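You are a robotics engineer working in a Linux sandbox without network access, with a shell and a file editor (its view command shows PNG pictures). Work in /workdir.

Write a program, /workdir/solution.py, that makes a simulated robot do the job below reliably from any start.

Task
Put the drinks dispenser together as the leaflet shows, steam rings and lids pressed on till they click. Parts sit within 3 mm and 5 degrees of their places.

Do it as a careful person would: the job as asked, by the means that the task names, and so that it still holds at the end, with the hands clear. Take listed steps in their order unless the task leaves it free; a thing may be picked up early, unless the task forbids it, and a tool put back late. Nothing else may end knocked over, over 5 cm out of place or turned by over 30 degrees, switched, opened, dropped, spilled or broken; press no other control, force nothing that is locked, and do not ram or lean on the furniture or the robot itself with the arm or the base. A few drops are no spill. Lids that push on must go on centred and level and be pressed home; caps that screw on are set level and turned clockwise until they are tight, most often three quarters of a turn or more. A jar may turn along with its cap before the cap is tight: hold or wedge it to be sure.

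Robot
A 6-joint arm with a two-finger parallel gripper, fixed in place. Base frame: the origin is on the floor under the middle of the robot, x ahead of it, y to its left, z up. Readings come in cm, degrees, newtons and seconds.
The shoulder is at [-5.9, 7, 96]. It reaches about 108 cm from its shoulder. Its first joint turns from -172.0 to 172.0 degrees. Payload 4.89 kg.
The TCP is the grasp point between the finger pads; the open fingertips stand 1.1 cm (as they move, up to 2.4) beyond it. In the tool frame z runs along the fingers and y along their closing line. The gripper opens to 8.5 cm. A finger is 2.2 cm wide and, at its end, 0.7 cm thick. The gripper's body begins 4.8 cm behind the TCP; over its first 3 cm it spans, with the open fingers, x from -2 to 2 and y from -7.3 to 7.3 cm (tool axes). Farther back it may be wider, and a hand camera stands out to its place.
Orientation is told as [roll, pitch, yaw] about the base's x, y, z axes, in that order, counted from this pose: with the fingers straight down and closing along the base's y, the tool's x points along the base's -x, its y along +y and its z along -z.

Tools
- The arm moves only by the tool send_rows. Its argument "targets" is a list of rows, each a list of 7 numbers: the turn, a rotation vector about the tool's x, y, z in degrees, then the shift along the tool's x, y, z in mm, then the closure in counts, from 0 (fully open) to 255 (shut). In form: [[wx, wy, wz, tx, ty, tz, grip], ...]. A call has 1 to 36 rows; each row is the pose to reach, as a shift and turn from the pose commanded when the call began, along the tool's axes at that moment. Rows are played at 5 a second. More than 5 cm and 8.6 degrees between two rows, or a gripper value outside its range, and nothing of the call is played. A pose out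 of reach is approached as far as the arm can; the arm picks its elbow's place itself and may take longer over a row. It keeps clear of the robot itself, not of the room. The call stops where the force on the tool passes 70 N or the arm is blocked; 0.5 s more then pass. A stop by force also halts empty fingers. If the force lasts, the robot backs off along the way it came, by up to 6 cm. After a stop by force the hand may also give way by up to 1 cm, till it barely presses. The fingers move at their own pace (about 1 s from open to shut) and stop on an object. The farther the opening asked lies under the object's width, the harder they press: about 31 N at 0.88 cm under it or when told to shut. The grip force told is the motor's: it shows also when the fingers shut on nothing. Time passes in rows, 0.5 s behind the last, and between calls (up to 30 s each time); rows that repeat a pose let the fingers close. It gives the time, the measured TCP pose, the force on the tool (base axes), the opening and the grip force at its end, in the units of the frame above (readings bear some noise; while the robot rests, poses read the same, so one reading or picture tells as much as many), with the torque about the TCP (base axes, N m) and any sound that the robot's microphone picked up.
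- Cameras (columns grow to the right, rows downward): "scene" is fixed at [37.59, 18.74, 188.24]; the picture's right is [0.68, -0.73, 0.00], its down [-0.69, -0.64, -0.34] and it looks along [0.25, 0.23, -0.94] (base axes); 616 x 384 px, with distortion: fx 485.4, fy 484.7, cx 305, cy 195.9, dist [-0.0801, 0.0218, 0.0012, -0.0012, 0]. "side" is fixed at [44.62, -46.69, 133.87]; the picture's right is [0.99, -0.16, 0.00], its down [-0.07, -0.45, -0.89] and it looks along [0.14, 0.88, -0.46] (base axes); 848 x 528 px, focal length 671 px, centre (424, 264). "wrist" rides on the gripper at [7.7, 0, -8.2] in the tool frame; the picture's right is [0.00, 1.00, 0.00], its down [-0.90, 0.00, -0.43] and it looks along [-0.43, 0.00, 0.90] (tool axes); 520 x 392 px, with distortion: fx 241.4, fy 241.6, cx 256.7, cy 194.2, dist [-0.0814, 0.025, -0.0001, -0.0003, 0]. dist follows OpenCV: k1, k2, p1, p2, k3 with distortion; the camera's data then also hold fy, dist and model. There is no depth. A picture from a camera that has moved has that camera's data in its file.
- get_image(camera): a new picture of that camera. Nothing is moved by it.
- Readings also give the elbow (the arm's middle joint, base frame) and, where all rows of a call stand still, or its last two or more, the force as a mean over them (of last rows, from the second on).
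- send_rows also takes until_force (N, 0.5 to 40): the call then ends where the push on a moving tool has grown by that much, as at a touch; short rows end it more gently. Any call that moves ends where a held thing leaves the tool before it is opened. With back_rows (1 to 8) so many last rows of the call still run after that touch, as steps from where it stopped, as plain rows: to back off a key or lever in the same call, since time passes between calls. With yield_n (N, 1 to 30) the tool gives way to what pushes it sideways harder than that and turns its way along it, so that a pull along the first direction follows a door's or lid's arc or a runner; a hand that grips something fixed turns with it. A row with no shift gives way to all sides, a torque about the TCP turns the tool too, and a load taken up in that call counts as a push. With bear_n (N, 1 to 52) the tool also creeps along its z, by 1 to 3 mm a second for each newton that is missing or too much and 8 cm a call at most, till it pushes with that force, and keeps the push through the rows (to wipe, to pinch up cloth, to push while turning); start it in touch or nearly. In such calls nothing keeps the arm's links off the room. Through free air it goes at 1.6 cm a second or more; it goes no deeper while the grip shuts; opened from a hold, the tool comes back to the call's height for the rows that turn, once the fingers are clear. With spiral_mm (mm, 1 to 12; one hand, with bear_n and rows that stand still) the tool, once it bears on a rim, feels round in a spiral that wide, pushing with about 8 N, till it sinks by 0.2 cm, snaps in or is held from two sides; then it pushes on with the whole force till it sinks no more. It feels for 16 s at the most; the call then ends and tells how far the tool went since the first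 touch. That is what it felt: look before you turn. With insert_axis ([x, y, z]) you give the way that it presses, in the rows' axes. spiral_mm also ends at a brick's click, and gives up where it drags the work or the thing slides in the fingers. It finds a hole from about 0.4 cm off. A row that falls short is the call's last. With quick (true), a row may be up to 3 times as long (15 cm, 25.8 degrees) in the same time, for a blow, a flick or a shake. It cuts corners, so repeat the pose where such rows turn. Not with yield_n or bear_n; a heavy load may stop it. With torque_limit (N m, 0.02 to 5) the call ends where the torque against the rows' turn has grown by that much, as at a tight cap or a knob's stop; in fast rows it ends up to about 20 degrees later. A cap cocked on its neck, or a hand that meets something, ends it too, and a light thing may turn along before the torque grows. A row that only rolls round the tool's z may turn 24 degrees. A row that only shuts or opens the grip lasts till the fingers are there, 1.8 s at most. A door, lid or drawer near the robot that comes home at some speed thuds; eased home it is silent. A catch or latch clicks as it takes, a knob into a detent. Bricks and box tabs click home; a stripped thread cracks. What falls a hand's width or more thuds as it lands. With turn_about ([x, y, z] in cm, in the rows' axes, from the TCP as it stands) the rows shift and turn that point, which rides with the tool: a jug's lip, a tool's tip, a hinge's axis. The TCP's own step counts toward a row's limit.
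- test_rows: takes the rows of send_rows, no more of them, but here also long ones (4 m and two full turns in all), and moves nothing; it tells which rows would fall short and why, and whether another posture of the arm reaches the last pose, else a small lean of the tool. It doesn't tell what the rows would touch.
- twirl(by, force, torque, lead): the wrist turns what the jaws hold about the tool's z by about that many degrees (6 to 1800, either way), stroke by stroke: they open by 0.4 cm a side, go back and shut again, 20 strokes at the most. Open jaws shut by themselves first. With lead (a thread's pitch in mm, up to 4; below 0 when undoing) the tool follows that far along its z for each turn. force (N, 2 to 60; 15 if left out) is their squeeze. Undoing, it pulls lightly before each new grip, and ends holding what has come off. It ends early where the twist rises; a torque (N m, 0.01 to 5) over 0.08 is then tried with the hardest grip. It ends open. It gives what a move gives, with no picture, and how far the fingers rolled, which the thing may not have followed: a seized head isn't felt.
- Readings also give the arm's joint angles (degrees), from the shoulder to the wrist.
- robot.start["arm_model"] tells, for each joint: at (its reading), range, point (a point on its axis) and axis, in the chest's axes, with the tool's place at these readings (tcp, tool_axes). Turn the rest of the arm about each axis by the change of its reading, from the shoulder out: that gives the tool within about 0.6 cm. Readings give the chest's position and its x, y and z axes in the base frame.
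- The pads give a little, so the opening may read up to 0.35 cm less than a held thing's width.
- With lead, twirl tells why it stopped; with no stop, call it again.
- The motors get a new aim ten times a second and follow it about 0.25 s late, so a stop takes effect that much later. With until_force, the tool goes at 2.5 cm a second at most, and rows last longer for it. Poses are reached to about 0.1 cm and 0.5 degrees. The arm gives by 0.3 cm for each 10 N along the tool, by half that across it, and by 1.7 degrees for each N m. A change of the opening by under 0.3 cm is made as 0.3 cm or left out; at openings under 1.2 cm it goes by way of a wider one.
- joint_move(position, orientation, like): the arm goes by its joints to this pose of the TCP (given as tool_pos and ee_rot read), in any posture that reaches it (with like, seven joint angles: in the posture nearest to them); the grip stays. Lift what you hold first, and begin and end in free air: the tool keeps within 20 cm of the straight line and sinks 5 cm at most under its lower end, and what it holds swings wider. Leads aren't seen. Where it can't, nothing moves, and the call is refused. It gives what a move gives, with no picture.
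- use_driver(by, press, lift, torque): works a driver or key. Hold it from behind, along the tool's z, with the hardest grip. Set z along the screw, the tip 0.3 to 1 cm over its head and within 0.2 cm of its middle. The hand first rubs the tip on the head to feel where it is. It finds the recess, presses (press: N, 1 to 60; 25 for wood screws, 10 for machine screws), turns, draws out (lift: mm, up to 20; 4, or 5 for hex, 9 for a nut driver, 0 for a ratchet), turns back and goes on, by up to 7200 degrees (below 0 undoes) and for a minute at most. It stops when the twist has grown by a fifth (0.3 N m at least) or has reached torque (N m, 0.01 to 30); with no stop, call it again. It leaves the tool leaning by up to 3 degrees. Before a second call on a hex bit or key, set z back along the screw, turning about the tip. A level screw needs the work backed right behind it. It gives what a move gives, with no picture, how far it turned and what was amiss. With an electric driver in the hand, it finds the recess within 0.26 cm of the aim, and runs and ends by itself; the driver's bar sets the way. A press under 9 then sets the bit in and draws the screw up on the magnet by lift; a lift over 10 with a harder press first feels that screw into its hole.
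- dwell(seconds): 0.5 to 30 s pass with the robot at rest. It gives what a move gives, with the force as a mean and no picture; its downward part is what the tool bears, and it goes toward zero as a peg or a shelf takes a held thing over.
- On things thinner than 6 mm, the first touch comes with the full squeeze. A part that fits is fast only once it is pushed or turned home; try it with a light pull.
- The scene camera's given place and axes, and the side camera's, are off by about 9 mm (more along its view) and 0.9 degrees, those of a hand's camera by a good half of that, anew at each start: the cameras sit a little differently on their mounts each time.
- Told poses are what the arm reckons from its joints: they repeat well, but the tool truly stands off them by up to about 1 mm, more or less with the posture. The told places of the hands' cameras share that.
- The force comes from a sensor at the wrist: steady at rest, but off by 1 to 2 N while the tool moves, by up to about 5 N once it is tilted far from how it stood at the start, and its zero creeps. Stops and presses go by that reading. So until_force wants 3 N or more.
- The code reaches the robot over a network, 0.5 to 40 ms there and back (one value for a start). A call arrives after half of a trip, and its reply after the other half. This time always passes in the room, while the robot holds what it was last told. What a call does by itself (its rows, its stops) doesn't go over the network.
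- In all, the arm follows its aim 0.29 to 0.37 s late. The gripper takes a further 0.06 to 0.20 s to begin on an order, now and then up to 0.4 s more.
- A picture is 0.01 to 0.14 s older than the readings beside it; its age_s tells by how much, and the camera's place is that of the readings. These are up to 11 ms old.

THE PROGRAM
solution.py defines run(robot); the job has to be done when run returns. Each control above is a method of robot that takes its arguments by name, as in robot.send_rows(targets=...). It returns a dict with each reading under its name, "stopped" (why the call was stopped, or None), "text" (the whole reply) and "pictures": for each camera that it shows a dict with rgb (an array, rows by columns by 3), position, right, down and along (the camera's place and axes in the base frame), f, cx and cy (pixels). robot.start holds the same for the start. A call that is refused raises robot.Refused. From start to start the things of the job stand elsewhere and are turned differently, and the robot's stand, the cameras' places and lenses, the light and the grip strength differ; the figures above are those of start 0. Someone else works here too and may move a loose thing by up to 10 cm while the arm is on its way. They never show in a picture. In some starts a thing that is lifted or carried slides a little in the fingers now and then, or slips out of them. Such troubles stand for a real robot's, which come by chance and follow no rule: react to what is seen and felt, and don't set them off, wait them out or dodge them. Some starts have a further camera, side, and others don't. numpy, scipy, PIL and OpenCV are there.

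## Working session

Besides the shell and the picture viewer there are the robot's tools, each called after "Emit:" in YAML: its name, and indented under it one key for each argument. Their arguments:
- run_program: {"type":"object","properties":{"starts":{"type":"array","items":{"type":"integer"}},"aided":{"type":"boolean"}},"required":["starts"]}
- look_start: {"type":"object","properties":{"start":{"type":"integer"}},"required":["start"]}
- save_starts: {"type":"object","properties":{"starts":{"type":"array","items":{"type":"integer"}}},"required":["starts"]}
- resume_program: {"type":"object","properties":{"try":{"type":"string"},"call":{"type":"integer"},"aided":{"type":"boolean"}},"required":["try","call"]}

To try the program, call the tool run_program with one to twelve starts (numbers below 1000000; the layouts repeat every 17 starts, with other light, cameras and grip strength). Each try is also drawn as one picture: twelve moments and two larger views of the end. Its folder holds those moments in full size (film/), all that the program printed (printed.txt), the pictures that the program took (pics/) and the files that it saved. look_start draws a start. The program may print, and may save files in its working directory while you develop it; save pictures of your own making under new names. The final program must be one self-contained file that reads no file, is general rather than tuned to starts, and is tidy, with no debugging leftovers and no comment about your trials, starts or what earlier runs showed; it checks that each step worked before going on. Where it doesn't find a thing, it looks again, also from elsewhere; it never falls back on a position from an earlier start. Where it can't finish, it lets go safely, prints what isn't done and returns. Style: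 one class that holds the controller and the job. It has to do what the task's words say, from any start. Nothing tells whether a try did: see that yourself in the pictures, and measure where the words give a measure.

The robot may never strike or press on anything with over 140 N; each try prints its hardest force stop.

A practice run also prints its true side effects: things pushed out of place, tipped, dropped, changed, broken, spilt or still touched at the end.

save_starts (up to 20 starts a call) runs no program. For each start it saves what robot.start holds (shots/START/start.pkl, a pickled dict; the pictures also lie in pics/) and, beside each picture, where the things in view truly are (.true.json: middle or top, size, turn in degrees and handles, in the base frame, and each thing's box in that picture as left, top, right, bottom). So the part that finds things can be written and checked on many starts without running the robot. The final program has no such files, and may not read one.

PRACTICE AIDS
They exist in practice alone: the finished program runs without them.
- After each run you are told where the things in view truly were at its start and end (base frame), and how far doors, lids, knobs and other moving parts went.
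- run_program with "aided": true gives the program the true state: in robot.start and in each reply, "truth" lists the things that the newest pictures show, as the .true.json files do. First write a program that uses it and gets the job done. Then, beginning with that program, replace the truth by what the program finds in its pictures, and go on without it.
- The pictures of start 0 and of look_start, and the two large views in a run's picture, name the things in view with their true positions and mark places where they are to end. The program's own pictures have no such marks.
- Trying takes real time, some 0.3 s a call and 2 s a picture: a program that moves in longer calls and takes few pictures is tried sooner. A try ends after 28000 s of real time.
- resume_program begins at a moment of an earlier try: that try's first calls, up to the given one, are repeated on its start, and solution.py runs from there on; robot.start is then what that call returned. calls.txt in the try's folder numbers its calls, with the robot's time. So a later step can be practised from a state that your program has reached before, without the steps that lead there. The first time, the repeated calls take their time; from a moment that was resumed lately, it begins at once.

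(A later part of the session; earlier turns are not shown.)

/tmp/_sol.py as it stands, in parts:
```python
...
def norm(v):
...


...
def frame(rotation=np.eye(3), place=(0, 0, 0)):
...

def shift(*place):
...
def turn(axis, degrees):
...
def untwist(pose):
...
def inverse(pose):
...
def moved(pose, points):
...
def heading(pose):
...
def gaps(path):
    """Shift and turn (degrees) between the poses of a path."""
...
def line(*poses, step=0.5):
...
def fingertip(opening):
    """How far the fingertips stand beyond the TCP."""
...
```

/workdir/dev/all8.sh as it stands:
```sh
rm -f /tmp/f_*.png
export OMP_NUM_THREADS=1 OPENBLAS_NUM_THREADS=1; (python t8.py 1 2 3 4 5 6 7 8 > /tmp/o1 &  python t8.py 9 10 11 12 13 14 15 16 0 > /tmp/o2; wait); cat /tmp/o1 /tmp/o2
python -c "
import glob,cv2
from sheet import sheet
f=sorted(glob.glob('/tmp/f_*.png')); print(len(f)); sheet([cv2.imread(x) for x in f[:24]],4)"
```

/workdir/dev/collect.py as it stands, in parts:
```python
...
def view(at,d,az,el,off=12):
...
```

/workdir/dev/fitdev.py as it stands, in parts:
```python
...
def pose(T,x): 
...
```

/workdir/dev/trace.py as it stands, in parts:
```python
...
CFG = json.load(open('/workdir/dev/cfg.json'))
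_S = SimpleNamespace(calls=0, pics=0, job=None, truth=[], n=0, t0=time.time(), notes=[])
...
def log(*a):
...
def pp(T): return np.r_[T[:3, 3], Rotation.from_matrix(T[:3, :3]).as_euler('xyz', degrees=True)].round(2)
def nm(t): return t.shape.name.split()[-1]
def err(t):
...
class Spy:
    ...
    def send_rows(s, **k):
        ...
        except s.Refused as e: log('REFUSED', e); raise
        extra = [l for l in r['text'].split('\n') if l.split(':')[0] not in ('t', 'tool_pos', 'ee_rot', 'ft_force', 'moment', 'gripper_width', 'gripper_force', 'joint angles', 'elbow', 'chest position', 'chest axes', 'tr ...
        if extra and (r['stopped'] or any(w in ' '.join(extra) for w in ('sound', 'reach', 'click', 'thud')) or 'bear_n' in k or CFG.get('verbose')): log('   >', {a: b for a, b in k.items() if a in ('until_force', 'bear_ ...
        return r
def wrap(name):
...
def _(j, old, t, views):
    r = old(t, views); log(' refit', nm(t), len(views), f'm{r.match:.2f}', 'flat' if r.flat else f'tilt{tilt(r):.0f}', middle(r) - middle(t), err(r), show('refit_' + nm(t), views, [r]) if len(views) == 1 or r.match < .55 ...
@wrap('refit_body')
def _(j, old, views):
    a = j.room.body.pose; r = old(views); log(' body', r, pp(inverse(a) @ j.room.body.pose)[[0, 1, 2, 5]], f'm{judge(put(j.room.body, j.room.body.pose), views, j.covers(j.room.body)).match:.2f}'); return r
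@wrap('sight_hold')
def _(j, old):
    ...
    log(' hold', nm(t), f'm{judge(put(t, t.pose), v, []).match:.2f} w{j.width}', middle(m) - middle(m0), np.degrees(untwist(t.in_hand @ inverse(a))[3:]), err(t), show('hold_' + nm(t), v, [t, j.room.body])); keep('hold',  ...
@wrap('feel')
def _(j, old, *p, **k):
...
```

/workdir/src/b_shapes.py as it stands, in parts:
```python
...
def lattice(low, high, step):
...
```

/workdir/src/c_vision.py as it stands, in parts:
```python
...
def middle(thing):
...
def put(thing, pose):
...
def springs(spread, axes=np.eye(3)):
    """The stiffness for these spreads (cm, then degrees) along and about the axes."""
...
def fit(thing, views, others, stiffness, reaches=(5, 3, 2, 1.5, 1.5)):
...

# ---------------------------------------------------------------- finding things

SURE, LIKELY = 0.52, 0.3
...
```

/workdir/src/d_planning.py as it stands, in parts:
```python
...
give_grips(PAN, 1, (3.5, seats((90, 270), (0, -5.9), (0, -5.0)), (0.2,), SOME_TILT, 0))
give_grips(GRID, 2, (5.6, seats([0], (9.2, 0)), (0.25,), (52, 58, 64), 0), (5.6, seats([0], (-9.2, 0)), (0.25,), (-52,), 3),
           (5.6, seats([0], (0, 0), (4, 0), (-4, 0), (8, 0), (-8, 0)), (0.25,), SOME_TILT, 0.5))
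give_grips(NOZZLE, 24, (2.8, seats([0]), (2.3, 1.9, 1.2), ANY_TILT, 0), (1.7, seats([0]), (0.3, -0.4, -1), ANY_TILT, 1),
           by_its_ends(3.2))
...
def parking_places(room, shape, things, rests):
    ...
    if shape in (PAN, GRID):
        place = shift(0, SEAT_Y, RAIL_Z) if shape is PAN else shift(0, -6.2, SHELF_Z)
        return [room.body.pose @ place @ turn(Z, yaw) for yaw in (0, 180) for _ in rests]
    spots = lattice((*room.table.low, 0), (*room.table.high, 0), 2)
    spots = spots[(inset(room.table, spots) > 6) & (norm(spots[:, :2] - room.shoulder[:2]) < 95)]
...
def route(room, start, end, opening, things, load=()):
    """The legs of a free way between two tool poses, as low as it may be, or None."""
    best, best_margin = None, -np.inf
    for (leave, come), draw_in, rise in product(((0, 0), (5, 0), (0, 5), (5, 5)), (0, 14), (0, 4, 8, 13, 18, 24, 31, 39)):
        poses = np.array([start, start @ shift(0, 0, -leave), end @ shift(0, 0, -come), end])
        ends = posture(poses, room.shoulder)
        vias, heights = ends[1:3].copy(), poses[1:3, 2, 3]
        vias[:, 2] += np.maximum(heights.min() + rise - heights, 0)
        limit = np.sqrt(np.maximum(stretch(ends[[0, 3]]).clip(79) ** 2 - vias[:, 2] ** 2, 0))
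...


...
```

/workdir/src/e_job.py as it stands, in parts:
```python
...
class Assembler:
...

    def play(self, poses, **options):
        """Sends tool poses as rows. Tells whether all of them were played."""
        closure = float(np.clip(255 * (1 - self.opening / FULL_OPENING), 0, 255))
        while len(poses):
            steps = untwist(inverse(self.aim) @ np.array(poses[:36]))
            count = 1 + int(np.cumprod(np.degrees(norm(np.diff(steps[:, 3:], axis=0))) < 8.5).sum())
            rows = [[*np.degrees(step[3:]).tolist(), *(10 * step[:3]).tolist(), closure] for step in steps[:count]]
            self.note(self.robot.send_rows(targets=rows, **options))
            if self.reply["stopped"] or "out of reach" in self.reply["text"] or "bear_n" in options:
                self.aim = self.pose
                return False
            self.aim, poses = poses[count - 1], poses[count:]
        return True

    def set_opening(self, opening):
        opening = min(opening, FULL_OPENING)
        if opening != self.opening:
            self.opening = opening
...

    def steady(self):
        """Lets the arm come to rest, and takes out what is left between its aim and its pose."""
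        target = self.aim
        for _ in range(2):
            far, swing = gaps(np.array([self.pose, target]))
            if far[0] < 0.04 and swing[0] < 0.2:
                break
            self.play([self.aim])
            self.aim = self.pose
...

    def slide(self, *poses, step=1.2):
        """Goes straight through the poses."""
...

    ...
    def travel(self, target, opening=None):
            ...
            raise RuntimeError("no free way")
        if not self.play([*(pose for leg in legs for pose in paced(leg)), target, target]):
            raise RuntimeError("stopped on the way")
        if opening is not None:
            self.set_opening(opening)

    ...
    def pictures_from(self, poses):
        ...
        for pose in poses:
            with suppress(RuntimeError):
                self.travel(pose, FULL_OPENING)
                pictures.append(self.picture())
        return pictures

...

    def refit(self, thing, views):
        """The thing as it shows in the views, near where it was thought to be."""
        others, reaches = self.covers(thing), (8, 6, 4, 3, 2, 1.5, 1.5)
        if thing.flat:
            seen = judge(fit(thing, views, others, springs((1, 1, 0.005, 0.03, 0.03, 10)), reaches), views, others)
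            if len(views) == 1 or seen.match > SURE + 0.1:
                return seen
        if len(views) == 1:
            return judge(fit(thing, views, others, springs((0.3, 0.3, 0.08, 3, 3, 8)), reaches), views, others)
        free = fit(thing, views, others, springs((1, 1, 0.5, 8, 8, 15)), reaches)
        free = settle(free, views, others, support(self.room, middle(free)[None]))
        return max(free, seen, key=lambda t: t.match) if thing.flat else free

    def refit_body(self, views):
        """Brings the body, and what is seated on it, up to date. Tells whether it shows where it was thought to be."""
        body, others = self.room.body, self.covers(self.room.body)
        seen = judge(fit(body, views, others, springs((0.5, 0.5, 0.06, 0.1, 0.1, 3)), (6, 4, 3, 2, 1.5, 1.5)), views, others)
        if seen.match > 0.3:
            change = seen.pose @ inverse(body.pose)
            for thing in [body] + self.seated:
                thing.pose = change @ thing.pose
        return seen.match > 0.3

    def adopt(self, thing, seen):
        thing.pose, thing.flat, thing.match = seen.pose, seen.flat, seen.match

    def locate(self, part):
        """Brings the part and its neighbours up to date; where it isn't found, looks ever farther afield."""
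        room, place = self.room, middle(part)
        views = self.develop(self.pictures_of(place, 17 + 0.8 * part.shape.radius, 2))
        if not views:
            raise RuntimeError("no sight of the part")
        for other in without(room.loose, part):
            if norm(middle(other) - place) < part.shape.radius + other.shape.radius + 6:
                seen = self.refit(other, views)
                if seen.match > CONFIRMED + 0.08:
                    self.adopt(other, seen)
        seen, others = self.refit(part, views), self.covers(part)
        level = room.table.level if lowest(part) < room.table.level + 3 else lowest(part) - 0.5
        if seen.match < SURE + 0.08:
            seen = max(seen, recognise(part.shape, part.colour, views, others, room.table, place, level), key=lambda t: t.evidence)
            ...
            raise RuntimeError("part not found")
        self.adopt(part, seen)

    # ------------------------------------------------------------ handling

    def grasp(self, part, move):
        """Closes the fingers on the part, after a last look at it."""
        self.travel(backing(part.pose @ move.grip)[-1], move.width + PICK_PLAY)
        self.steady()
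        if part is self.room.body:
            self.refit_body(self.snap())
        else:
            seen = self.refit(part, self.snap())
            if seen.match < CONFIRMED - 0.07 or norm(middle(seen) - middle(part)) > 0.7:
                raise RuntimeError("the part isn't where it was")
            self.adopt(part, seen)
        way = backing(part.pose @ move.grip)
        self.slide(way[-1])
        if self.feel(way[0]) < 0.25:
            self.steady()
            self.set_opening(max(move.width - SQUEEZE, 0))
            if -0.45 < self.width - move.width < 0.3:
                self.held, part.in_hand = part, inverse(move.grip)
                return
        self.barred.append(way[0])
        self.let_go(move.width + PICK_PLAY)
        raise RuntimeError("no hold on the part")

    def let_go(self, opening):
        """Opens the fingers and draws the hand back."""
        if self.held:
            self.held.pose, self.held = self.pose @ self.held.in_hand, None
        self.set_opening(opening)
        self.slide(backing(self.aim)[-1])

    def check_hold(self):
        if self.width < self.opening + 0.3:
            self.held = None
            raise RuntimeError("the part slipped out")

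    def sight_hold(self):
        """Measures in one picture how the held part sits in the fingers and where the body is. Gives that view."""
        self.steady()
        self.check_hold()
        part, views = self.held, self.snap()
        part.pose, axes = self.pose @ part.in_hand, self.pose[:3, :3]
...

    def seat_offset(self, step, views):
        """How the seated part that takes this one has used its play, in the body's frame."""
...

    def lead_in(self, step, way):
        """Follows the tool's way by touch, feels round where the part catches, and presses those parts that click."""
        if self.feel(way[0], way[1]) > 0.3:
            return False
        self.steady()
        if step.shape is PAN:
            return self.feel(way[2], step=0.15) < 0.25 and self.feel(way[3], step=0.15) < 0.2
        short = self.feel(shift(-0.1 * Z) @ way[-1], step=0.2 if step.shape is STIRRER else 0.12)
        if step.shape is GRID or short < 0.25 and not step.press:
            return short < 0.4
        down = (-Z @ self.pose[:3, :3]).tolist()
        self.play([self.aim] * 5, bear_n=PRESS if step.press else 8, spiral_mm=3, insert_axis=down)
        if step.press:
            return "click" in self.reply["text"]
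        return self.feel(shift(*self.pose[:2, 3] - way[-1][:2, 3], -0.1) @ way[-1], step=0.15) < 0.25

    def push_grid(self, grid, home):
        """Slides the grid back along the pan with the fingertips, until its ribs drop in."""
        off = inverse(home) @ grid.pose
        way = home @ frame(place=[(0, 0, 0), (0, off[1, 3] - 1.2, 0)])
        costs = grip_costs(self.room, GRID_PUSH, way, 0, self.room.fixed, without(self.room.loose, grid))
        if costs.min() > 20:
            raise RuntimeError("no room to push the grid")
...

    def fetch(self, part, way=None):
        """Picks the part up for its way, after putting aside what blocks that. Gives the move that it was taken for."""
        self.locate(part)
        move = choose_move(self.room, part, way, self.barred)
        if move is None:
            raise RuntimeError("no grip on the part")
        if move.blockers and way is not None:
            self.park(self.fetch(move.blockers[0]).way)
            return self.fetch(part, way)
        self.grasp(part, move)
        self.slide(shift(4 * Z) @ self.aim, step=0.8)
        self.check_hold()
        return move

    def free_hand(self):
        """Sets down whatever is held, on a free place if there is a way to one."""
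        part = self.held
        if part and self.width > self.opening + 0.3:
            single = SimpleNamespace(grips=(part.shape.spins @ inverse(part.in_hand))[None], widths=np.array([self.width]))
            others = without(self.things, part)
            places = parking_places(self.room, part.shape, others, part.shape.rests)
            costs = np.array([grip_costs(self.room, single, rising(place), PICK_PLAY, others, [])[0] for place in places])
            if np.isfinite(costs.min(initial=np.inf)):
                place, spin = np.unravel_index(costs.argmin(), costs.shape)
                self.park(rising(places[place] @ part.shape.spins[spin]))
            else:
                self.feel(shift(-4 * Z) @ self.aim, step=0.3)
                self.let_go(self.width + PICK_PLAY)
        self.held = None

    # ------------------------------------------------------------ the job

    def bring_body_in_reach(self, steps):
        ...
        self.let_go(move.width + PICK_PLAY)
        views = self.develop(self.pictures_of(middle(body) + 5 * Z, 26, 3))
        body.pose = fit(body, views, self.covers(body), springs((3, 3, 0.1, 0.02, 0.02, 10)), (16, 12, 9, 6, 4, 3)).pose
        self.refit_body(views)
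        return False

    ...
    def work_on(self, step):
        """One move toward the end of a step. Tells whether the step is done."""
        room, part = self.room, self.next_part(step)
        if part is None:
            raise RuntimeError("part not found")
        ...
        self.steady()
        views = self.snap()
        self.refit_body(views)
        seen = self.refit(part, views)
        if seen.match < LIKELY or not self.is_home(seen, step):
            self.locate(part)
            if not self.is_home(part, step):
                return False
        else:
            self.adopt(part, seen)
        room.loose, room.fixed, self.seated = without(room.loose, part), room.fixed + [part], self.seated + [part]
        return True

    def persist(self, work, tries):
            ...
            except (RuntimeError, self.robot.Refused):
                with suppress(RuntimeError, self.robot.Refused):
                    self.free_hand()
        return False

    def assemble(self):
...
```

```bash
cd /workdir; python - <<'E'
def R(a,b):
    global s
    assert a in s,a
    s=s.replace(a,b)
def between(a,b,new):
    global s
    i=s.index(a); j=s.index(b,i); s=s[:i]+new+s[j:]
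p='src/d_planning.py'; s=open(p).read()
between("give_grips(GRID","give_grips(NOZZLE",'''give_grips(GRID, 2, (5.6, seats([0], (8.6, 0)), (-0.55,), (50, 56, 62), 0), (5.6, seats([0], (-8.6, 0)), (-0.55,), (-50,), 3),
           (5.6, seats([0], (0, 0), (4, 0), (-4, 0)), (0.2,), SOME_TILT, 0.5))
''')
R('''        place = shift(0, SEAT_Y, RAIL_Z) if shape is PAN else shift(0, -6.2, SHELF_Z)
        return [room.body.pose @ place @ turn(Z, yaw) for yaw in (0, 180) for _ in rests]
''','''        places = (shift(0, SEAT_Y, RAIL_Z) @ turn(Z, (0, 180)) if shape is PAN
                  else frame(place=[(3.7 * side, SEAT_Y, RAIL_Z - 0.52) for side in SIDES]))
        return [room.body.pose @ place for place in places for _ in rests]
''')
R('''    best, best_margin = None, -np.inf
    for (leave''','''    best, best_margin = None, -np.inf
    cruise = room.table.level + 12 if norm(end[:2, 3] - start[:2, 3]) > 6 else -np.inf
    for (leave''')
R("vias[:, 2] += np.maximum(heights.min() + rise - heights, 0)","vias[:, 2] += np.maximum(max(heights.min(), cruise) + rise - heights, 0)")
open(p,'w').write(s)

p='src/e_job.py'; s=open(p).read()
between("    def play(self","    def set_opening",'''    def play(self, poses, **options):
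        """Sends tool poses as rows. Tells whether all of them were played."""
        closure, played = float(np.clip(255 * (1 - self.opening / FULL_OPENING), 0, 255)), True
        while played and len(poses):
            steps = untwist(inverse(self.aim) @ np.array(poses[:36]))
            count = 1 + int(np.cumprod(np.degrees(norm(np.diff(steps[:, 3:], axis=0))) < 8.5).sum())
            rows = [[*np.degrees(step[3:]).tolist(), *(10 * step[:3]).tolist(), closure] for step in steps[:count]]
            self.note(self.robot.send_rows(targets=rows, **options))
            played = not (self.reply["stopped"] or "out of reach" in self.reply["text"] or "bear_n" in options)
            self.aim, poses = poses[count - 1] if played else self.pose, poses[count:]
            if self.held and (self.width < self.opening + 0.3 or "left the tool" in self.reply["text"]):
                part, self.held = self.held, None
                part.pose, part.flat, part.match = self.pose @ part.in_hand, False, 0
                raise RuntimeError("the part slipped out")
        return played

''')
between("    def steady(self","    def slide",'''    def steady(self):
        """Takes out what is left between the arm's aim and its pose."""
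        far, swing = gaps(np.array([self.pose, self.aim]))
        if far[0] > 0.05 or swing[0] > 0.25:
            target, self.aim = self.aim, self.pose
            self.play([target] * 2)

''')
R('''        if not self.play([*(pose for leg in legs for pose in paced(leg)), target, target]):
            raise RuntimeError("stopped on the way")
''','''        rows = [self.aim, *(pose for leg in legs for pose in paced(leg)), target, target]
        if not self.play(rows[1:]) or norm(self.pose[:3, 3] - target[:3, 3]) > 0.5:
            passed = np.argmin([norm(pose[:3, 3] - self.pose[:3, 3]) for pose in rows])
            self.slide(*rows[max(passed - 3, 0):max(passed, 1)][::-1])
            raise RuntimeError("stopped on the way")
''')
R('''            with suppress(RuntimeError):
                self.travel(pose, FULL_OPENING)
''','''            with suppress(RuntimeError):
                self.travel(pose, None if self.held else FULL_OPENING)
''')
R('''        for _ in range(2):
            fitted, self.correction = calibrate(body, self.develop(close), self.correction)
            body.pose = fitted.pose
        views = self.develop(pictures + close)
''','''        for views in (close, close + pictures, close + pictures):
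            views = self.develop(views)
            fitted, self.correction = calibrate(body, views, self.correction)
            body.pose = fitted.pose
''')
between("    def refit(self","    def adopt",'''    def refit(self, thing, views):
        """The thing as it shows in the views, near where it was thought to be."""
        others, reaches = self.covers(thing), (8, 6, 4, 3, 2, 1.5, 1.5)
        others += [put(board, shift(-0.25 * Z) @ board.pose) for board in self.room.fixed if board.shape is BOARD]
        if thing.flat:
            seen = judge(fit(thing, views, others, springs((1, 1, 0.005, 0.03, 0.03, 10)), reaches), views, others)
            if len(views) == 1 or seen.match > SURE + 0.1:
                return seen
        if len(views) == 1:
            return judge(fit(thing, views, others, springs((0.3, 0.3, 0.08, 3, 3, 8)), reaches), views, others)
        free = fit(thing, views, others, springs((1, 1, 0.5, 8, 8, 15)), reaches)
        free = settle(free, views, others, support(self.room, middle(free)[None]))
        return max(free, seen, key=lambda t: t.match) if thing.flat else free

    def place_body(self, pose):
        change = pose @ inverse(self.room.body.pose)
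        for thing in [self.room.body] + self.seated:
            thing.pose = change @ thing.pose

    def refit_body(self, views):
        """Brings the body, and what is seated on it, up to date. Gives it as seen."""
        body, others = self.room.body, self.covers(self.room.body)
        seen = judge(fit(body, views, others, springs((0.1, 0.1, 0.03, 0.03, 0.03, 0.3)), (4, 3, 2, 1.5, 1.5)), views, others)
        if seen.match < SURE:
            wide = fit(body, views, others, springs((2, 2, 0.03, 0.03, 0.03, 6)), (20, 14, 10, 7, 5, 3, 2, 1.5, 1.5))
            seen = better(seen, judge(wide, views, others))
        if seen.match > CONFIRMED:
            self.place_body(seen.pose)
        return seen

    def locate_body(self):
        """Looks at the body from a safe distance, and searches round its place if it isn't there."""
        body = self.room.body
        views = self.develop(self.pictures_of(middle(body) + 5 * Z, 34, 2))
        if not views or self.refit_body(views).match < CONFIRMED:
            views += self.develop(self.pictures_of(middle(body) + 5 * Z, 42, 5))
            found = views and find_body(views, middle(body) + (-30, -30, 5), middle(body) + (30, 30, 10))
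            if found and found.match > CONFIRMED:
                self.place_body(shift((body.pose[2, 3] - found.pose[2, 3]) * Z) @ found.pose)
                self.refit_body(views)

''')
between("    def grasp(self","    def seat_offset",'''    def grasp(self, part, move):
        """Closes the fingers on the part, after a last look at it."""
        self.travel(backing(part.pose @ move.grip)[-1], move.width + PICK_PLAY)
        self.steady()
        if part is self.room.body:
            self.refit_body(self.snap())
        else:
            seen, part.match = self.refit(part, self.snap()), 0
            if seen.match < CONFIRMED - 0.05 or norm(middle(seen) - middle(part)) > 0.6:
                raise RuntimeError("the part isn't where it was")
            part.pose = seen.pose
        way = backing(part.pose @ move.grip)
        if self.feel(way[-1] @ shift(0, 0, 0.5), way[0]) < 0.25:
            self.steady()
            self.set_opening(max(move.width - SQUEEZE, 0))
            if -0.45 < self.width - move.width < 0.3:
                self.held, part.in_hand, part.taken = part, inverse(move.grip), (part.pose, move.grip)
                return
        self.barred.append(way[0])
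        self.let_go(move.width + PICK_PLAY)
        raise RuntimeError("no hold on the part")

    def let_go(self, opening):
        """Opens the fingers and draws the hand back."""
        if self.held:
            self.held.pose, self.held = self.pose @ self.held.in_hand, None
        self.set_opening(opening)
        self.slide(backing(self.aim)[-1])

    def sight_hold(self):
        """Measures in one picture how the held part sits in the fingers and where the body is. Gives that view."""
        self.steady()
        part, views, axes = self.held, self.snap(), self.pose[:3, :3]
        part.pose = self.pose @ part.in_hand
        seen = judge(fit(part, views, [], springs((0.08, 0.03, 0.04, 0.2, 0.4, 0.3), axes), (4, 3, 2, 1.5, 1.5)), views, [])
        if seen.match < SURE + 0.1:
            pivot = self.pose @ shift(0, 0, fingertip(self.width) - 0.6)
            starts = [shift(-drop * Z) @ pivot @ turn(Y, swing) @ inverse(pivot) @ part.pose
                      for drop in (0, 0.5) for swing in (0, -11, 11, -24, 24)]
            slid = [fit(put(part, start), views, [], springs((0.5, 0.03, 0.5, 0.3, 8, 0.5), axes), (14, 10, 7, 5, 3, 2, 1.5, 1.5))
                    for start in starts]
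            seen = better(seen, max((judge(thing, views, []) for thing in slid), key=lambda thing: thing.match))
        if seen.match > LIKELY:
            part.pose, part.in_hand = seen.pose, inverse(self.pose) @ seen.pose
        if self.refit_body(views).evidence < -1:
            raise RuntimeError("the body isn't where it was")
        return views

    def can_follow(self, way):
        """Whether the hand can go along these tool poses, with what it holds, and touch nothing."""
        poses = np.concatenate([line(*way, step=1.0), backing(way[-1])])
        return (np.isfinite(awkwardness(self.room, poses).max())
                and clearance(self.room, poses, self.width, without(self.things, self.held)).min() > -0.1)

    def set_down(self, way):
        """Lowers the held part by touch along tool poses, and lets it go."""
        if self.feel(way[-2]) < 0.3:
            self.feel(shift(-0.12 * Z) @ way[-1], step=0.15)
        self.let_go(self.width + PICK_PLAY)

    def park(self, way):
        """Sets the held part down at the end of its way."""
        part = self.held
        self.travel(way[0] @ inverse(part.in_hand))
        self.sight_hold()
        if not self.can_follow(way @ inverse(part.in_hand)):
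            raise RuntimeError("the part has turned in the fingers")
        self.set_down(way @ inverse(part.in_hand))
        part.pose, part.flat = way[-1], True

    def insert(self, step, spin):
        """Leads the held part home. Tells whether it got there."""
        part, body = self.held, self.room.body
        self.travel(body.pose @ step.way[0] @ spin @ inverse(part.in_hand))
        for _ in range(3):
            views = self.sight_hold()
            way = body.pose @ self.seat_offset(step, views) @ step.way @ spin @ inverse(part.in_hand)
            if not self.can_follow(way):
                break
            if self.lead_in(step, way):
                return True
            self.slide(shift(max(way[1, 2, 3] - self.aim[2, 3], 0) * Z) @ self.aim, step=0.6)
            self.feel(way[0])
        return False

''')
between("    def lead_in","    def push_grid",'''    def lead_in(self, step, way):
        """Follows the tool's way by touch, feels round where the part catches, and presses those parts that click."""
        if self.feel(way[0], way[1]) > 0.3:
            return False
        self.steady()
        if step.shape is PAN:
            for aside in (0, 0.17, -0.17, 0.34, -0.34):
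                above, down, home = shift(aside * self.room.body.pose[:3, 0]) @ way[1:]
                if self.feel(above, down, step=0.15) < 0.25:
                    return self.feel(home, step=0.15) < 0.2
                self.slide(above)
            return False
        short = self.feel(shift(-0.1 * Z) @ way[-1], step=0.25 if step.shape is STIRRER else 0.15)
        if step.shape is GRID or short < 0.25 and not step.press:
            return short < 0.45
        down = (-Z @ self.pose[:3, :3]).tolist()
        self.play([self.aim] * 5, bear_n=PRESS if step.press else 8, spiral_mm=3, insert_axis=down)
        if step.press:
            return "click" in self.reply["text"]
        return self.feel(shift(*self.pose[:2, 3] - way[-1][:2, 3], -0.1) @ way[-1], step=0.15) < 0.25

''')
between("    def fetch","    # ------------------------------------------------------------ the job",'''    def fetch(self, part, way=None):
        """Picks the part up for its way, after putting aside what blocks that. Gives the move that it was taken for."""
        if part.match < SURE or not part.flat or tilt(part) > 3 or part.shape in (PAN, GRID):
            self.locate(part)
        move = choose_move(self.room, part, way, self.barred)
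        if move is None:
            part.match = 0
            raise RuntimeError("no grip on the part")
        if move.blockers and way is not None:
            self.park(self.fetch(move.blockers[0]).way)
            return self.fetch(part, way)
        self.grasp(part, move)
        self.slide(shift(4 * Z) @ self.aim, step=0.8)
        return move

    def free_hand(self):
        """Sets down whatever is held: on a free place if there is a way to one, else where it was taken from."""
        part = self.held
        if part:
            single = SimpleNamespace(grips=(part.shape.spins @ inverse(part.in_hand))[None], widths=np.array([self.width]))
            others = without(self.things, part)
            places = parking_places(self.room, part.shape, others, part.shape.rests)
            costs = np.array([grip_costs(self.room, single, rising(place), PICK_PLAY, others, [])[0] for place in places])
            way = rising(part.taken[0] @ part.taken[1])
            if np.isfinite(costs.min(initial=np.inf)):
                place, spin = np.unravel_index(costs.argmin(), costs.shape)
                way = rising(places[place] @ single.grips[0, spin])
            self.travel(way[0])
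            self.set_down(way)
            part.flat = False

''')
R('''        views = self.develop(self.pictures_of(middle(body) + 5 * Z, 26, 3))
        body.pose = fit(body, views, self.covers(body), springs((3, 3, 0.1, 0.02, 0.02, 10)), (16, 12, 9, 6, 4, 3)).pose
        self.refit_body(views)
''','''        self.locate_body()
''')
between("        self.steady()\n        views = self.snap()\n        self.refit_body(views)","        room.loose, room.fixed, self.seated",'''        views = self.snap()
        self.refit_body(views)
        seen = self.refit(part, views)
        if seen.match < LIKELY or not self.is_home(seen, step):
            self.refit_body(self.locate(part))
            if not self.is_home(part, step):
                return False
        else:
            self.adopt(part, seen)
''')
R('''        self.adopt(part, seen)

    # ---''','''        self.adopt(part, seen)
        return views

    # ---''')
R('''                with suppress(RuntimeError, self.robot.Refused):
                    self.free_hand()
        return False''','''                for remedy in (self.locate_body, self.free_hand):
                    with suppress(RuntimeError, self.robot.Refused):
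                        remedy()
        return False''')
R('''        room, part = self.room, self.next_part(step)
''','''        self.free_hand()
        room, part = self.room, self.next_part(step)
''')
R("        self.slide(backing(self.aim)[-1])\n\n    def sight","        self.play([*line(self.aim, back := backing(self.aim)[-1], step=1.2)[1:], back])\n\n    def sight")
open(p,'w').write(s)
p='src/c_vision.py'; s=open(p).read()
R('''# ---------------------------------------------------------------- finding things''','''def better(expected, other):
    """The thing as expected, unless the other matches clearly better."""
    return other if other.match > expected.match + 0.08 else expected


# ---------------------------------------------------------------- finding things''')
open(p,'w').write(s)
p='dev/trace.py'; s=open(p).read()
between("    a = j.room.body.pose; r = old(views)","@wrap('sight_hold')","    a = j.room.body.pose; r = old(views); log(' body', len(views), pp(inverse(a) @ r.pose)[[0, 1, 2, 5]], f'm{r.match:.2f} e{r.evidence:.1f}'); return r\n")
R("@wrap('feel')","""@wrap('steady')
def _(j, old):
    a = untwist(inverse(j.aim) @ j.pose); old(); b = untwist(inverse(j.aim) @ j.pose)
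    if CFG.get('verbose') or norm(b[:3]) > .08: log(f' steady {norm(a[:3]):.2f}/{np.degrees(norm(a[3:])):.2f} -> {norm(b[:3]):.2f}/{np.degrees(norm(b[3:])):.2f}')
@wrap('can_follow')
def _(j, old, way):
    r = old(way)
    if not r: P = np.concatenate([line(*way, step=1.0), backing(way[-1])]); log(' cannot follow', awkwardness(j.room, P).max(), [(nm(t), round(float(c), 2)) for t in without(j.things, j.held) if (c := clearance(j.room, P, j.width, [t]).min()) < 0])
    return r
@wrap('feel')""")
R("'chest axes', 'truth')","'chest axes', 'truth', \"joints allow a turn about the tool's z of\")")
R("' | '.join(extra)[:330]","' | '.join(extra).replace('the force on the tool changed by as much as was asked', 'touch').split('; the commanded')[0][:330]")
R("or 'bear_n' in k or CFG.get('verbose'))","or 'bear_n' in k)")
R("r = old(t, views); log(' refit'","r = old(t, views); (log if t is getattr(_S, 'part', None) or r.match < .45 or len(views) == 1 else lambda *a: 0)(' refit'")
R("@wrap('refit_body')","""@wrap('locate')
def _(j, old, t):
    _S.part = t; r = old(t); log(' located', nm(t), f'm{t.match:.2f}', middle(t), f'tilt{tilt(t):.0f}', err(t)); return r
@wrap('refit_body')""")
R("if len(views) == 1 or r.match < .55 else ''","if len(views) == 1 or r.match < .5 and t is getattr(_S, 'part', None) else ''")
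open(p,'w').write(s)
E
cd dev; (time bash all8.sh) 2>&1 | tail -22 | cut -c1-220
```

```text
1 15s  lea:85 can:65 can:63 can:65 lid:64 lid:64 lid:67 rin:72,70,71 noz:62,54t76,52 pan:64 gri:74 fun:78,77,76 sti:73,69,70 boa:76,67
2 33s  lea:70 can:68 can:68 can:68 lid:71 lid:65 lid:71 rin:76,77,78t16 noz:72,69,52 pan:66 gri:71 fun:81,79,78 sti:78,78 MISSING boa:86,77
3 17s  lea:87 can:73 can:75 can:69 lid:71t13 lid:63 lid:77 rin:81,77,78 noz:69,68,63 pan:71 gri:73 fun:77,77,74t18 sti:75,75,71 boa:82,68
4 15s  lea:83 can:66 can:69 can:70 lid:72t13 lid:67 lid:73 rin:79,77,74 noz:76,59t76,47t76 pan:72 gri:63! fun:83,82,81 sti:79,79,60t103 boa:84,82
5 23s  lea:71 can:66 can:59 can:63 lid:55 lid:62 lid:61 rin:67,67,68 noz:70,57,53t76 pan:64 gri:63 fun:79,74,73 sti:70,70,68 boa:78,67
6 31s  lea:89 can:64 can:52 can:62 lid:60 lid:60 lid:62 rin:68,68,66 noz:67,62t180,61 pan:56 gri:62! fun:75,75,73 sti:66,64,63 boa:75,63
7 28s  lea:90 can:70 can:75 can:72 lid:77 lid:74 lid:78 rin:81,77,77 noz:73,71,59t56 pan:74 gri:74 fun:83,80,79 sti:81,78,77 boa:87,79
8 17s  lea:69 can:63 can:57 can:65 lid:61t16 lid:64 lid:67 rin:70,68,68 noz:61,61,58 pan:60 gri:65 fun:74,74,55t72 sti:68,67,63 boa:66,77
9 16s  lea:90 can:61 can:67 can:63 lid:65t16 lid:63 lid:71 rin:75,75,70 noz:63,57,56t76 pan:60 gri:66 fun:78,75,71 sti:73,68,67t17 boa:80,72
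10 14s  lea:84 can:66 can:61 can:70 lid:70 lid:67 lid:72 rin:78,77,78t22 noz:79,72,67 pan:72 gri:75 fun:82,82,81 sti:79,81,79 boa:77,80
11 22s  lea:90 can:65 can:63 can:66 lid:67 lid:61 lid:69 rin:69,64,63 noz:60,55,54 pan:73 gri:62 fun:72,71,71 sti:78,75,64 boa:83,67
12 21s  lea:81 can:63 can:60 can:63 lid:61 lid:62 lid:61 rin:64,63,62 noz:53,50,43t76 pan:63 gri:61 fun:73,72,68 sti:71,71,66 boa:79,63
13 19s  lea:91 can:69 can:61 can:68 lid:71 lid:65 lid:69t13 rin:78,79,78t18 noz:79,76,75 pan:70 gri:68 fun:78,79,75 sti:79,75,74 boa:81,59
14 26s  lea:80 can:61 can:60 can:65 lid:62 lid:63 lid:63t10 rin:66,66,65t17 noz:74,61,56 pan:70 gri:65 fun:74,73,71 sti:73,65,64 boa:81,61
15 15s  lea:89 can:69 can:66 can:71 lid:70 lid:70 lid:75 rin:80,78,78 noz:75,71,68 pan:71 gri:66 fun:83,82,80 sti:78,79,76 boa:85,80
16 17s  lea:60 can:69 can:65 can:69 lid:73t13 lid:60 lid:77 rin:74,73,80 noz:80,75,43t76 pan:74 gri:63! fun:82,80,79 sti:77,77,74 boa:75,84
0 23s  lea:91 can:70 can:67 can:68 lid:71 lid:73 lid:72 rin:78,78,74 noz:74,69,60 pan:71 gri:59! fun:80,80,73t24 sti:77,72,68t90 boa:85,71
7

real	3m4.214s
user	5m54.424s
sys	0m0.733s
```

```bash
cd /workdir; cat > dev/ed.py <<'E'
class Ed:
    def __init__(s,p): s.p='/workdir/'+p; s.s=open(s.p).read()
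    def __enter__(s): return s
    def __exit__(s,t,*a):
        if t is None: open(s.p,'w').write(s.s)
    def R(s,a,b):
        assert a in s.s,a
        s.s=s.s.replace(a,b)
    def B(s,a,b,new):
        i=s.s.index(a); j=s.s.index(b,i+1); s.s=s.s[:i]+new+s.s[j:]
E
cd dev; python - <<'E'
from ed import Ed
with Ed('src/c_vision.py') as e:
    e.R('''def testimony(''','''def support(table, points):
    """The height of the table or board under each point."""
    level = np.full(points.shape[:-1], table.level)
    for board in table.boards:
        level += (abs(moved(inverse(board.pose), points)[..., :2]) < BOARD.bounds[1, :2]).all(-1)
    return level


def testimony(''')
    e.R("    return SimpleNamespace(level=body.pose[2, 3], sides=ConvexHull(points).equations, low=points.min(0), high=points.max(0))",
        "    return SimpleNamespace(level=body.pose[2, 3], sides=ConvexHull(points).equations, low=points.min(0), high=points.max(0),\n                           boards=[])")
    e.R("level + 0.5 - moved(tip","level - moved(tip")
    e.R("            moves = np.concatenate([lattice((-span, -span, z), (span, span, z), gap) for z in (-0.5, 0.5)])\n","            moves = lattice((-span, -span, 0), (span, span, 0), gap)\n")
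    e.R("centre + moves[move] * (1, 1, 0)","centre + moves[move]")
    e.R("shift(centre + moves[move] * Z) @ tip","shift(centre) @ tip")
    e.R('''def settle(thing, views, others, levels):
    """Prefers the thing at rest on the nearest of these levels, where the pictures allow that."""''','''def settle(thing, views, others, table):
    """Prefers the thing at rest on the table or a board, where the pictures allow that."""''')
    e.R("    drop = min((z - lowest(flat) for z in levels), key=abs)\n","    drop = support(table, middle(flat)[None])[0] - lowest(flat)\n")
    e.R("settle(thing, views, near, (level, level + 1))","settle(thing, views, near, table)")
    e.B("def search(","    kept = []",'''def search(shape, colour, views, things, table, low, high, count, level=None):
    """Up to so many such things between two corners, the best first: on the table and its boards, or at a level."""
    grid, height = sheet_of(low, high, 0, 1.5 * shape.step), moved(shape.tips[0], shape.middle[None])[0, 2]
    grid[..., 2] = height + (support(table, grid) if level is None else level)
    found = []
    for place in blobs(shape, colour, views, things, table, grid)[:count + 6]:
        sure = [t for t in found if t.match > SURE]
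        if len(sure) >= count:
            break
        if all(norm(middle(t) - place) > 0.7 * shape.radius for t in sure):
            found.append(recognise(shape, colour, views, things + sure, table, place, place[2] - height))
''')
with Ed('src/d_planning.py') as e:
    e.B("def support(","def parking_places","")
    e.R("support(room, ","support(room.table, ")
with Ed('src/e_job.py') as e:
    e.R("table, table.level, table.low, table.high, count)","table, table.low, table.high, count)")
    e.R("support(self.room, middle(free)[None])","self.room.table")
    e.R("for board in self.room.fixed if board.shape is BOARD]","for board in self.room.table.boards]")
    e.R('''        room.fixed += self.search_table(LEAFLET, "paper", views, 1)
        for turn_number in (1''','''        room.fixed += self.search_table(LEAFLET, "paper", views, 1)
        room.table.boards = self.search_table(BOARD, "board", views, 2)
        for turn_number in (1''')
    e.R('''        boards = self.search_table(BOARD, "board", views, 2)
        room.fixed += boards + find_holders(views, boards, self.covers())
''','''        room.fixed += room.table.boards + find_holders(views, room.table.boards, self.covers())
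''')
    e.R("level = room.table.level if lowest(part) < room.table.level + 3 else lowest(part) - 0.5","level = support(room.table, place[None])[0] if lowest(part) < room.table.level + 1.8 else lowest(part)")
    e.R("others, room.table, room.table.level,\n","others, room.table,\n")
with Ed('dev/t8.py') as e:
    e.R(",(BOARD,'board',2)]","]"); e.R("ORDER=[(LEAFLET,'paper',1),","ORDER=[(LEAFLET,'paper',1),(BOARD,'board',2),")
    e.R("search(shape,col,V,known,R,z,R.low,R.high,cnt)","search(shape,col,V,[k for k in known if k.shape is not BOARD],R,R.low,R.high,cnt); R.boards=res if shape is BOARD else R.boards")
    e.R("            return f'{100","            if shape is BOARD: e=[min(norm((inverse(r.pose)@x.pose)[:2,3]-o)+abs((heading(inverse(r.pose)@x.pose)+90)%180-90)/5 for x in TT if x.shape is GRID or x.name.startswith('cocoa') for o in np.array([(0,.2),(0,-.2)] if x.shape is GRID else [(0,11.8),(0,-11.8)]))]\n            return f'{100")
    e.R("r.match<.42 and","r.match<.5 and")
with Ed('dev/p1.py') as e:
    e.R("R.loose=without(K,*R.fixed)","R.loose=without(K,*R.fixed); R.table.boards=[t for t in K if t.shape is BOARD]")
with Ed('dev/trace.py') as e:
    e.R("j.room.body = j.room.fixed[0]","j.room.body = j.room.fixed[0]; j.room.table.boards = [t for t in j.room.fixed if t.shape is BOARD]")
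E
(time bash all8.sh) 2>&1 | tail -22 | cut -c1-220
```

```text
1 25s  lea:60 boa:47!,41! can:66 can:54 can:65 lid:62 lid:64 lid:67 rin:72,72,69 noz:62,53t76,52 pan:55! gri:73 fun:77,77,77 sti:73,69,69
2 21s  lea:79 boa:70,45! can:68 can:67 can:68 lid:71 lid:65 lid:71 rin:76,77,78t16 noz:78,72,53 pan:66 gri:71 fun:81,79,78 sti:78,76,78
3 18s  lea:60 boa:66,41! can:73 can:74 can:70 lid:71t13 lid:63 lid:77 rin:81,75,75 noz:69,68,62 pan:71 gri:72 fun:77,77,74t18 sti:75,75,71
4 21s  lea:85 boa:68,69 can:66 can:68 can:70 lid:72t13 lid:67 lid:75 rin:79,76,74 noz:76,60t76,47t76 pan:72 gri:66 fun:83,82,81 sti:79,79,65t103
5 23s  lea:84 boa:58,54! can:67 can:59 can:61 lid:53 lid:62 lid:61 rin:67,67,68 noz:69,57,52t76 pan:64 gri:63 fun:79,75,73 sti:70,71,68
6 26s  lea:88 boa:45!,30! can:64 can:52 can:62 lid:60 lid:60 lid:62 rin:68,68,66 noz:67,62t180,60 pan:49 gri:66 fun:75,75,73 sti:66,64,63
7 21s  lea:91 boa:56!,45! can:70 can:76 can:72 lid:77 lid:74 lid:78 rin:81,80,76 noz:73,72,60t57 pan:74 gri:74 fun:83,81,80 sti:81,78,77
8 18s  lea:90 boa:58,40! can:62 can:57 can:65 lid:61t16 lid:64 lid:67 rin:69,68,67 noz:61,60,57 pan:60 gri:59! fun:74,74,55t72 sti:69,67,63
9 16s  lea:90 boa:64,34! can:62 can:67 can:63 lid:66t16 lid:63 lid:71 rin:75,75,70 noz:63,57,56t76 pan:60 gri:66 fun:78,75,71 sti:73,68,67t16
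10 35s  lea:58 boa:60!,43! can:66 can:62 can:70 lid:70 lid:67 lid:72 rin:78,78,78t22 noz:79,72,67 pan:72 gri:75 fun:82,81,81 sti:79,43!,40t137!
11 20s  lea:90 boa:47!,40! can:65 can:63 can:66 lid:67 lid:61 lid:69 rin:70,63,63 noz:60,54,52 pan:60! gri:62 fun:71,72,71 sti:78,75,64
12 19s  lea:54 boa:45!,33! can:64 can:60 can:63 lid:61 lid:62 lid:61 rin:65,64,62 noz:53,50,43t76 pan:63 gri:58 fun:73,73,68 sti:71,71,66
13 17s  lea:92 boa:57,46! can:69 can:61 can:68 lid:71 lid:65 lid:68t14 rin:80,78,78t18 noz:79,76,75 pan:70 gri:68 fun:78,79,75 sti:79,77,74
14 17s  lea:70 boa:39!,31! can:61 can:60 can:64 lid:62 lid:63 lid:64t10 rin:66,66,65t17 noz:74,62,56 pan:70 gri:65 fun:74,73,71 sti:73,65,64
15 19s  lea:41 boa:71,56! can:69 can:66 can:72 lid:70 lid:70 lid:75 rin:80,78,78 noz:71,67,74 pan:72 gri:66 fun:83,82,80 sti:78,79,76
16 16s  lea:92 boa:66,44! can:69 can:65 can:69 lid:73t13 lid:60 lid:77 rin:74,73,80 noz:80,74,43t76 pan:74 gri:74 fun:82,80,79 sti:77,77,74
0 14s  lea:88 boa:46!,42! can:70 can:66 can:68 lid:71 lid:71 lid:72 rin:81,78,74 noz:75,70,58 pan:71 gri:72 fun:80,80,73t24 sti:77,72,67t87
35

real	2m58.366s
user	5m51.445s
sys	0m0.547s
```

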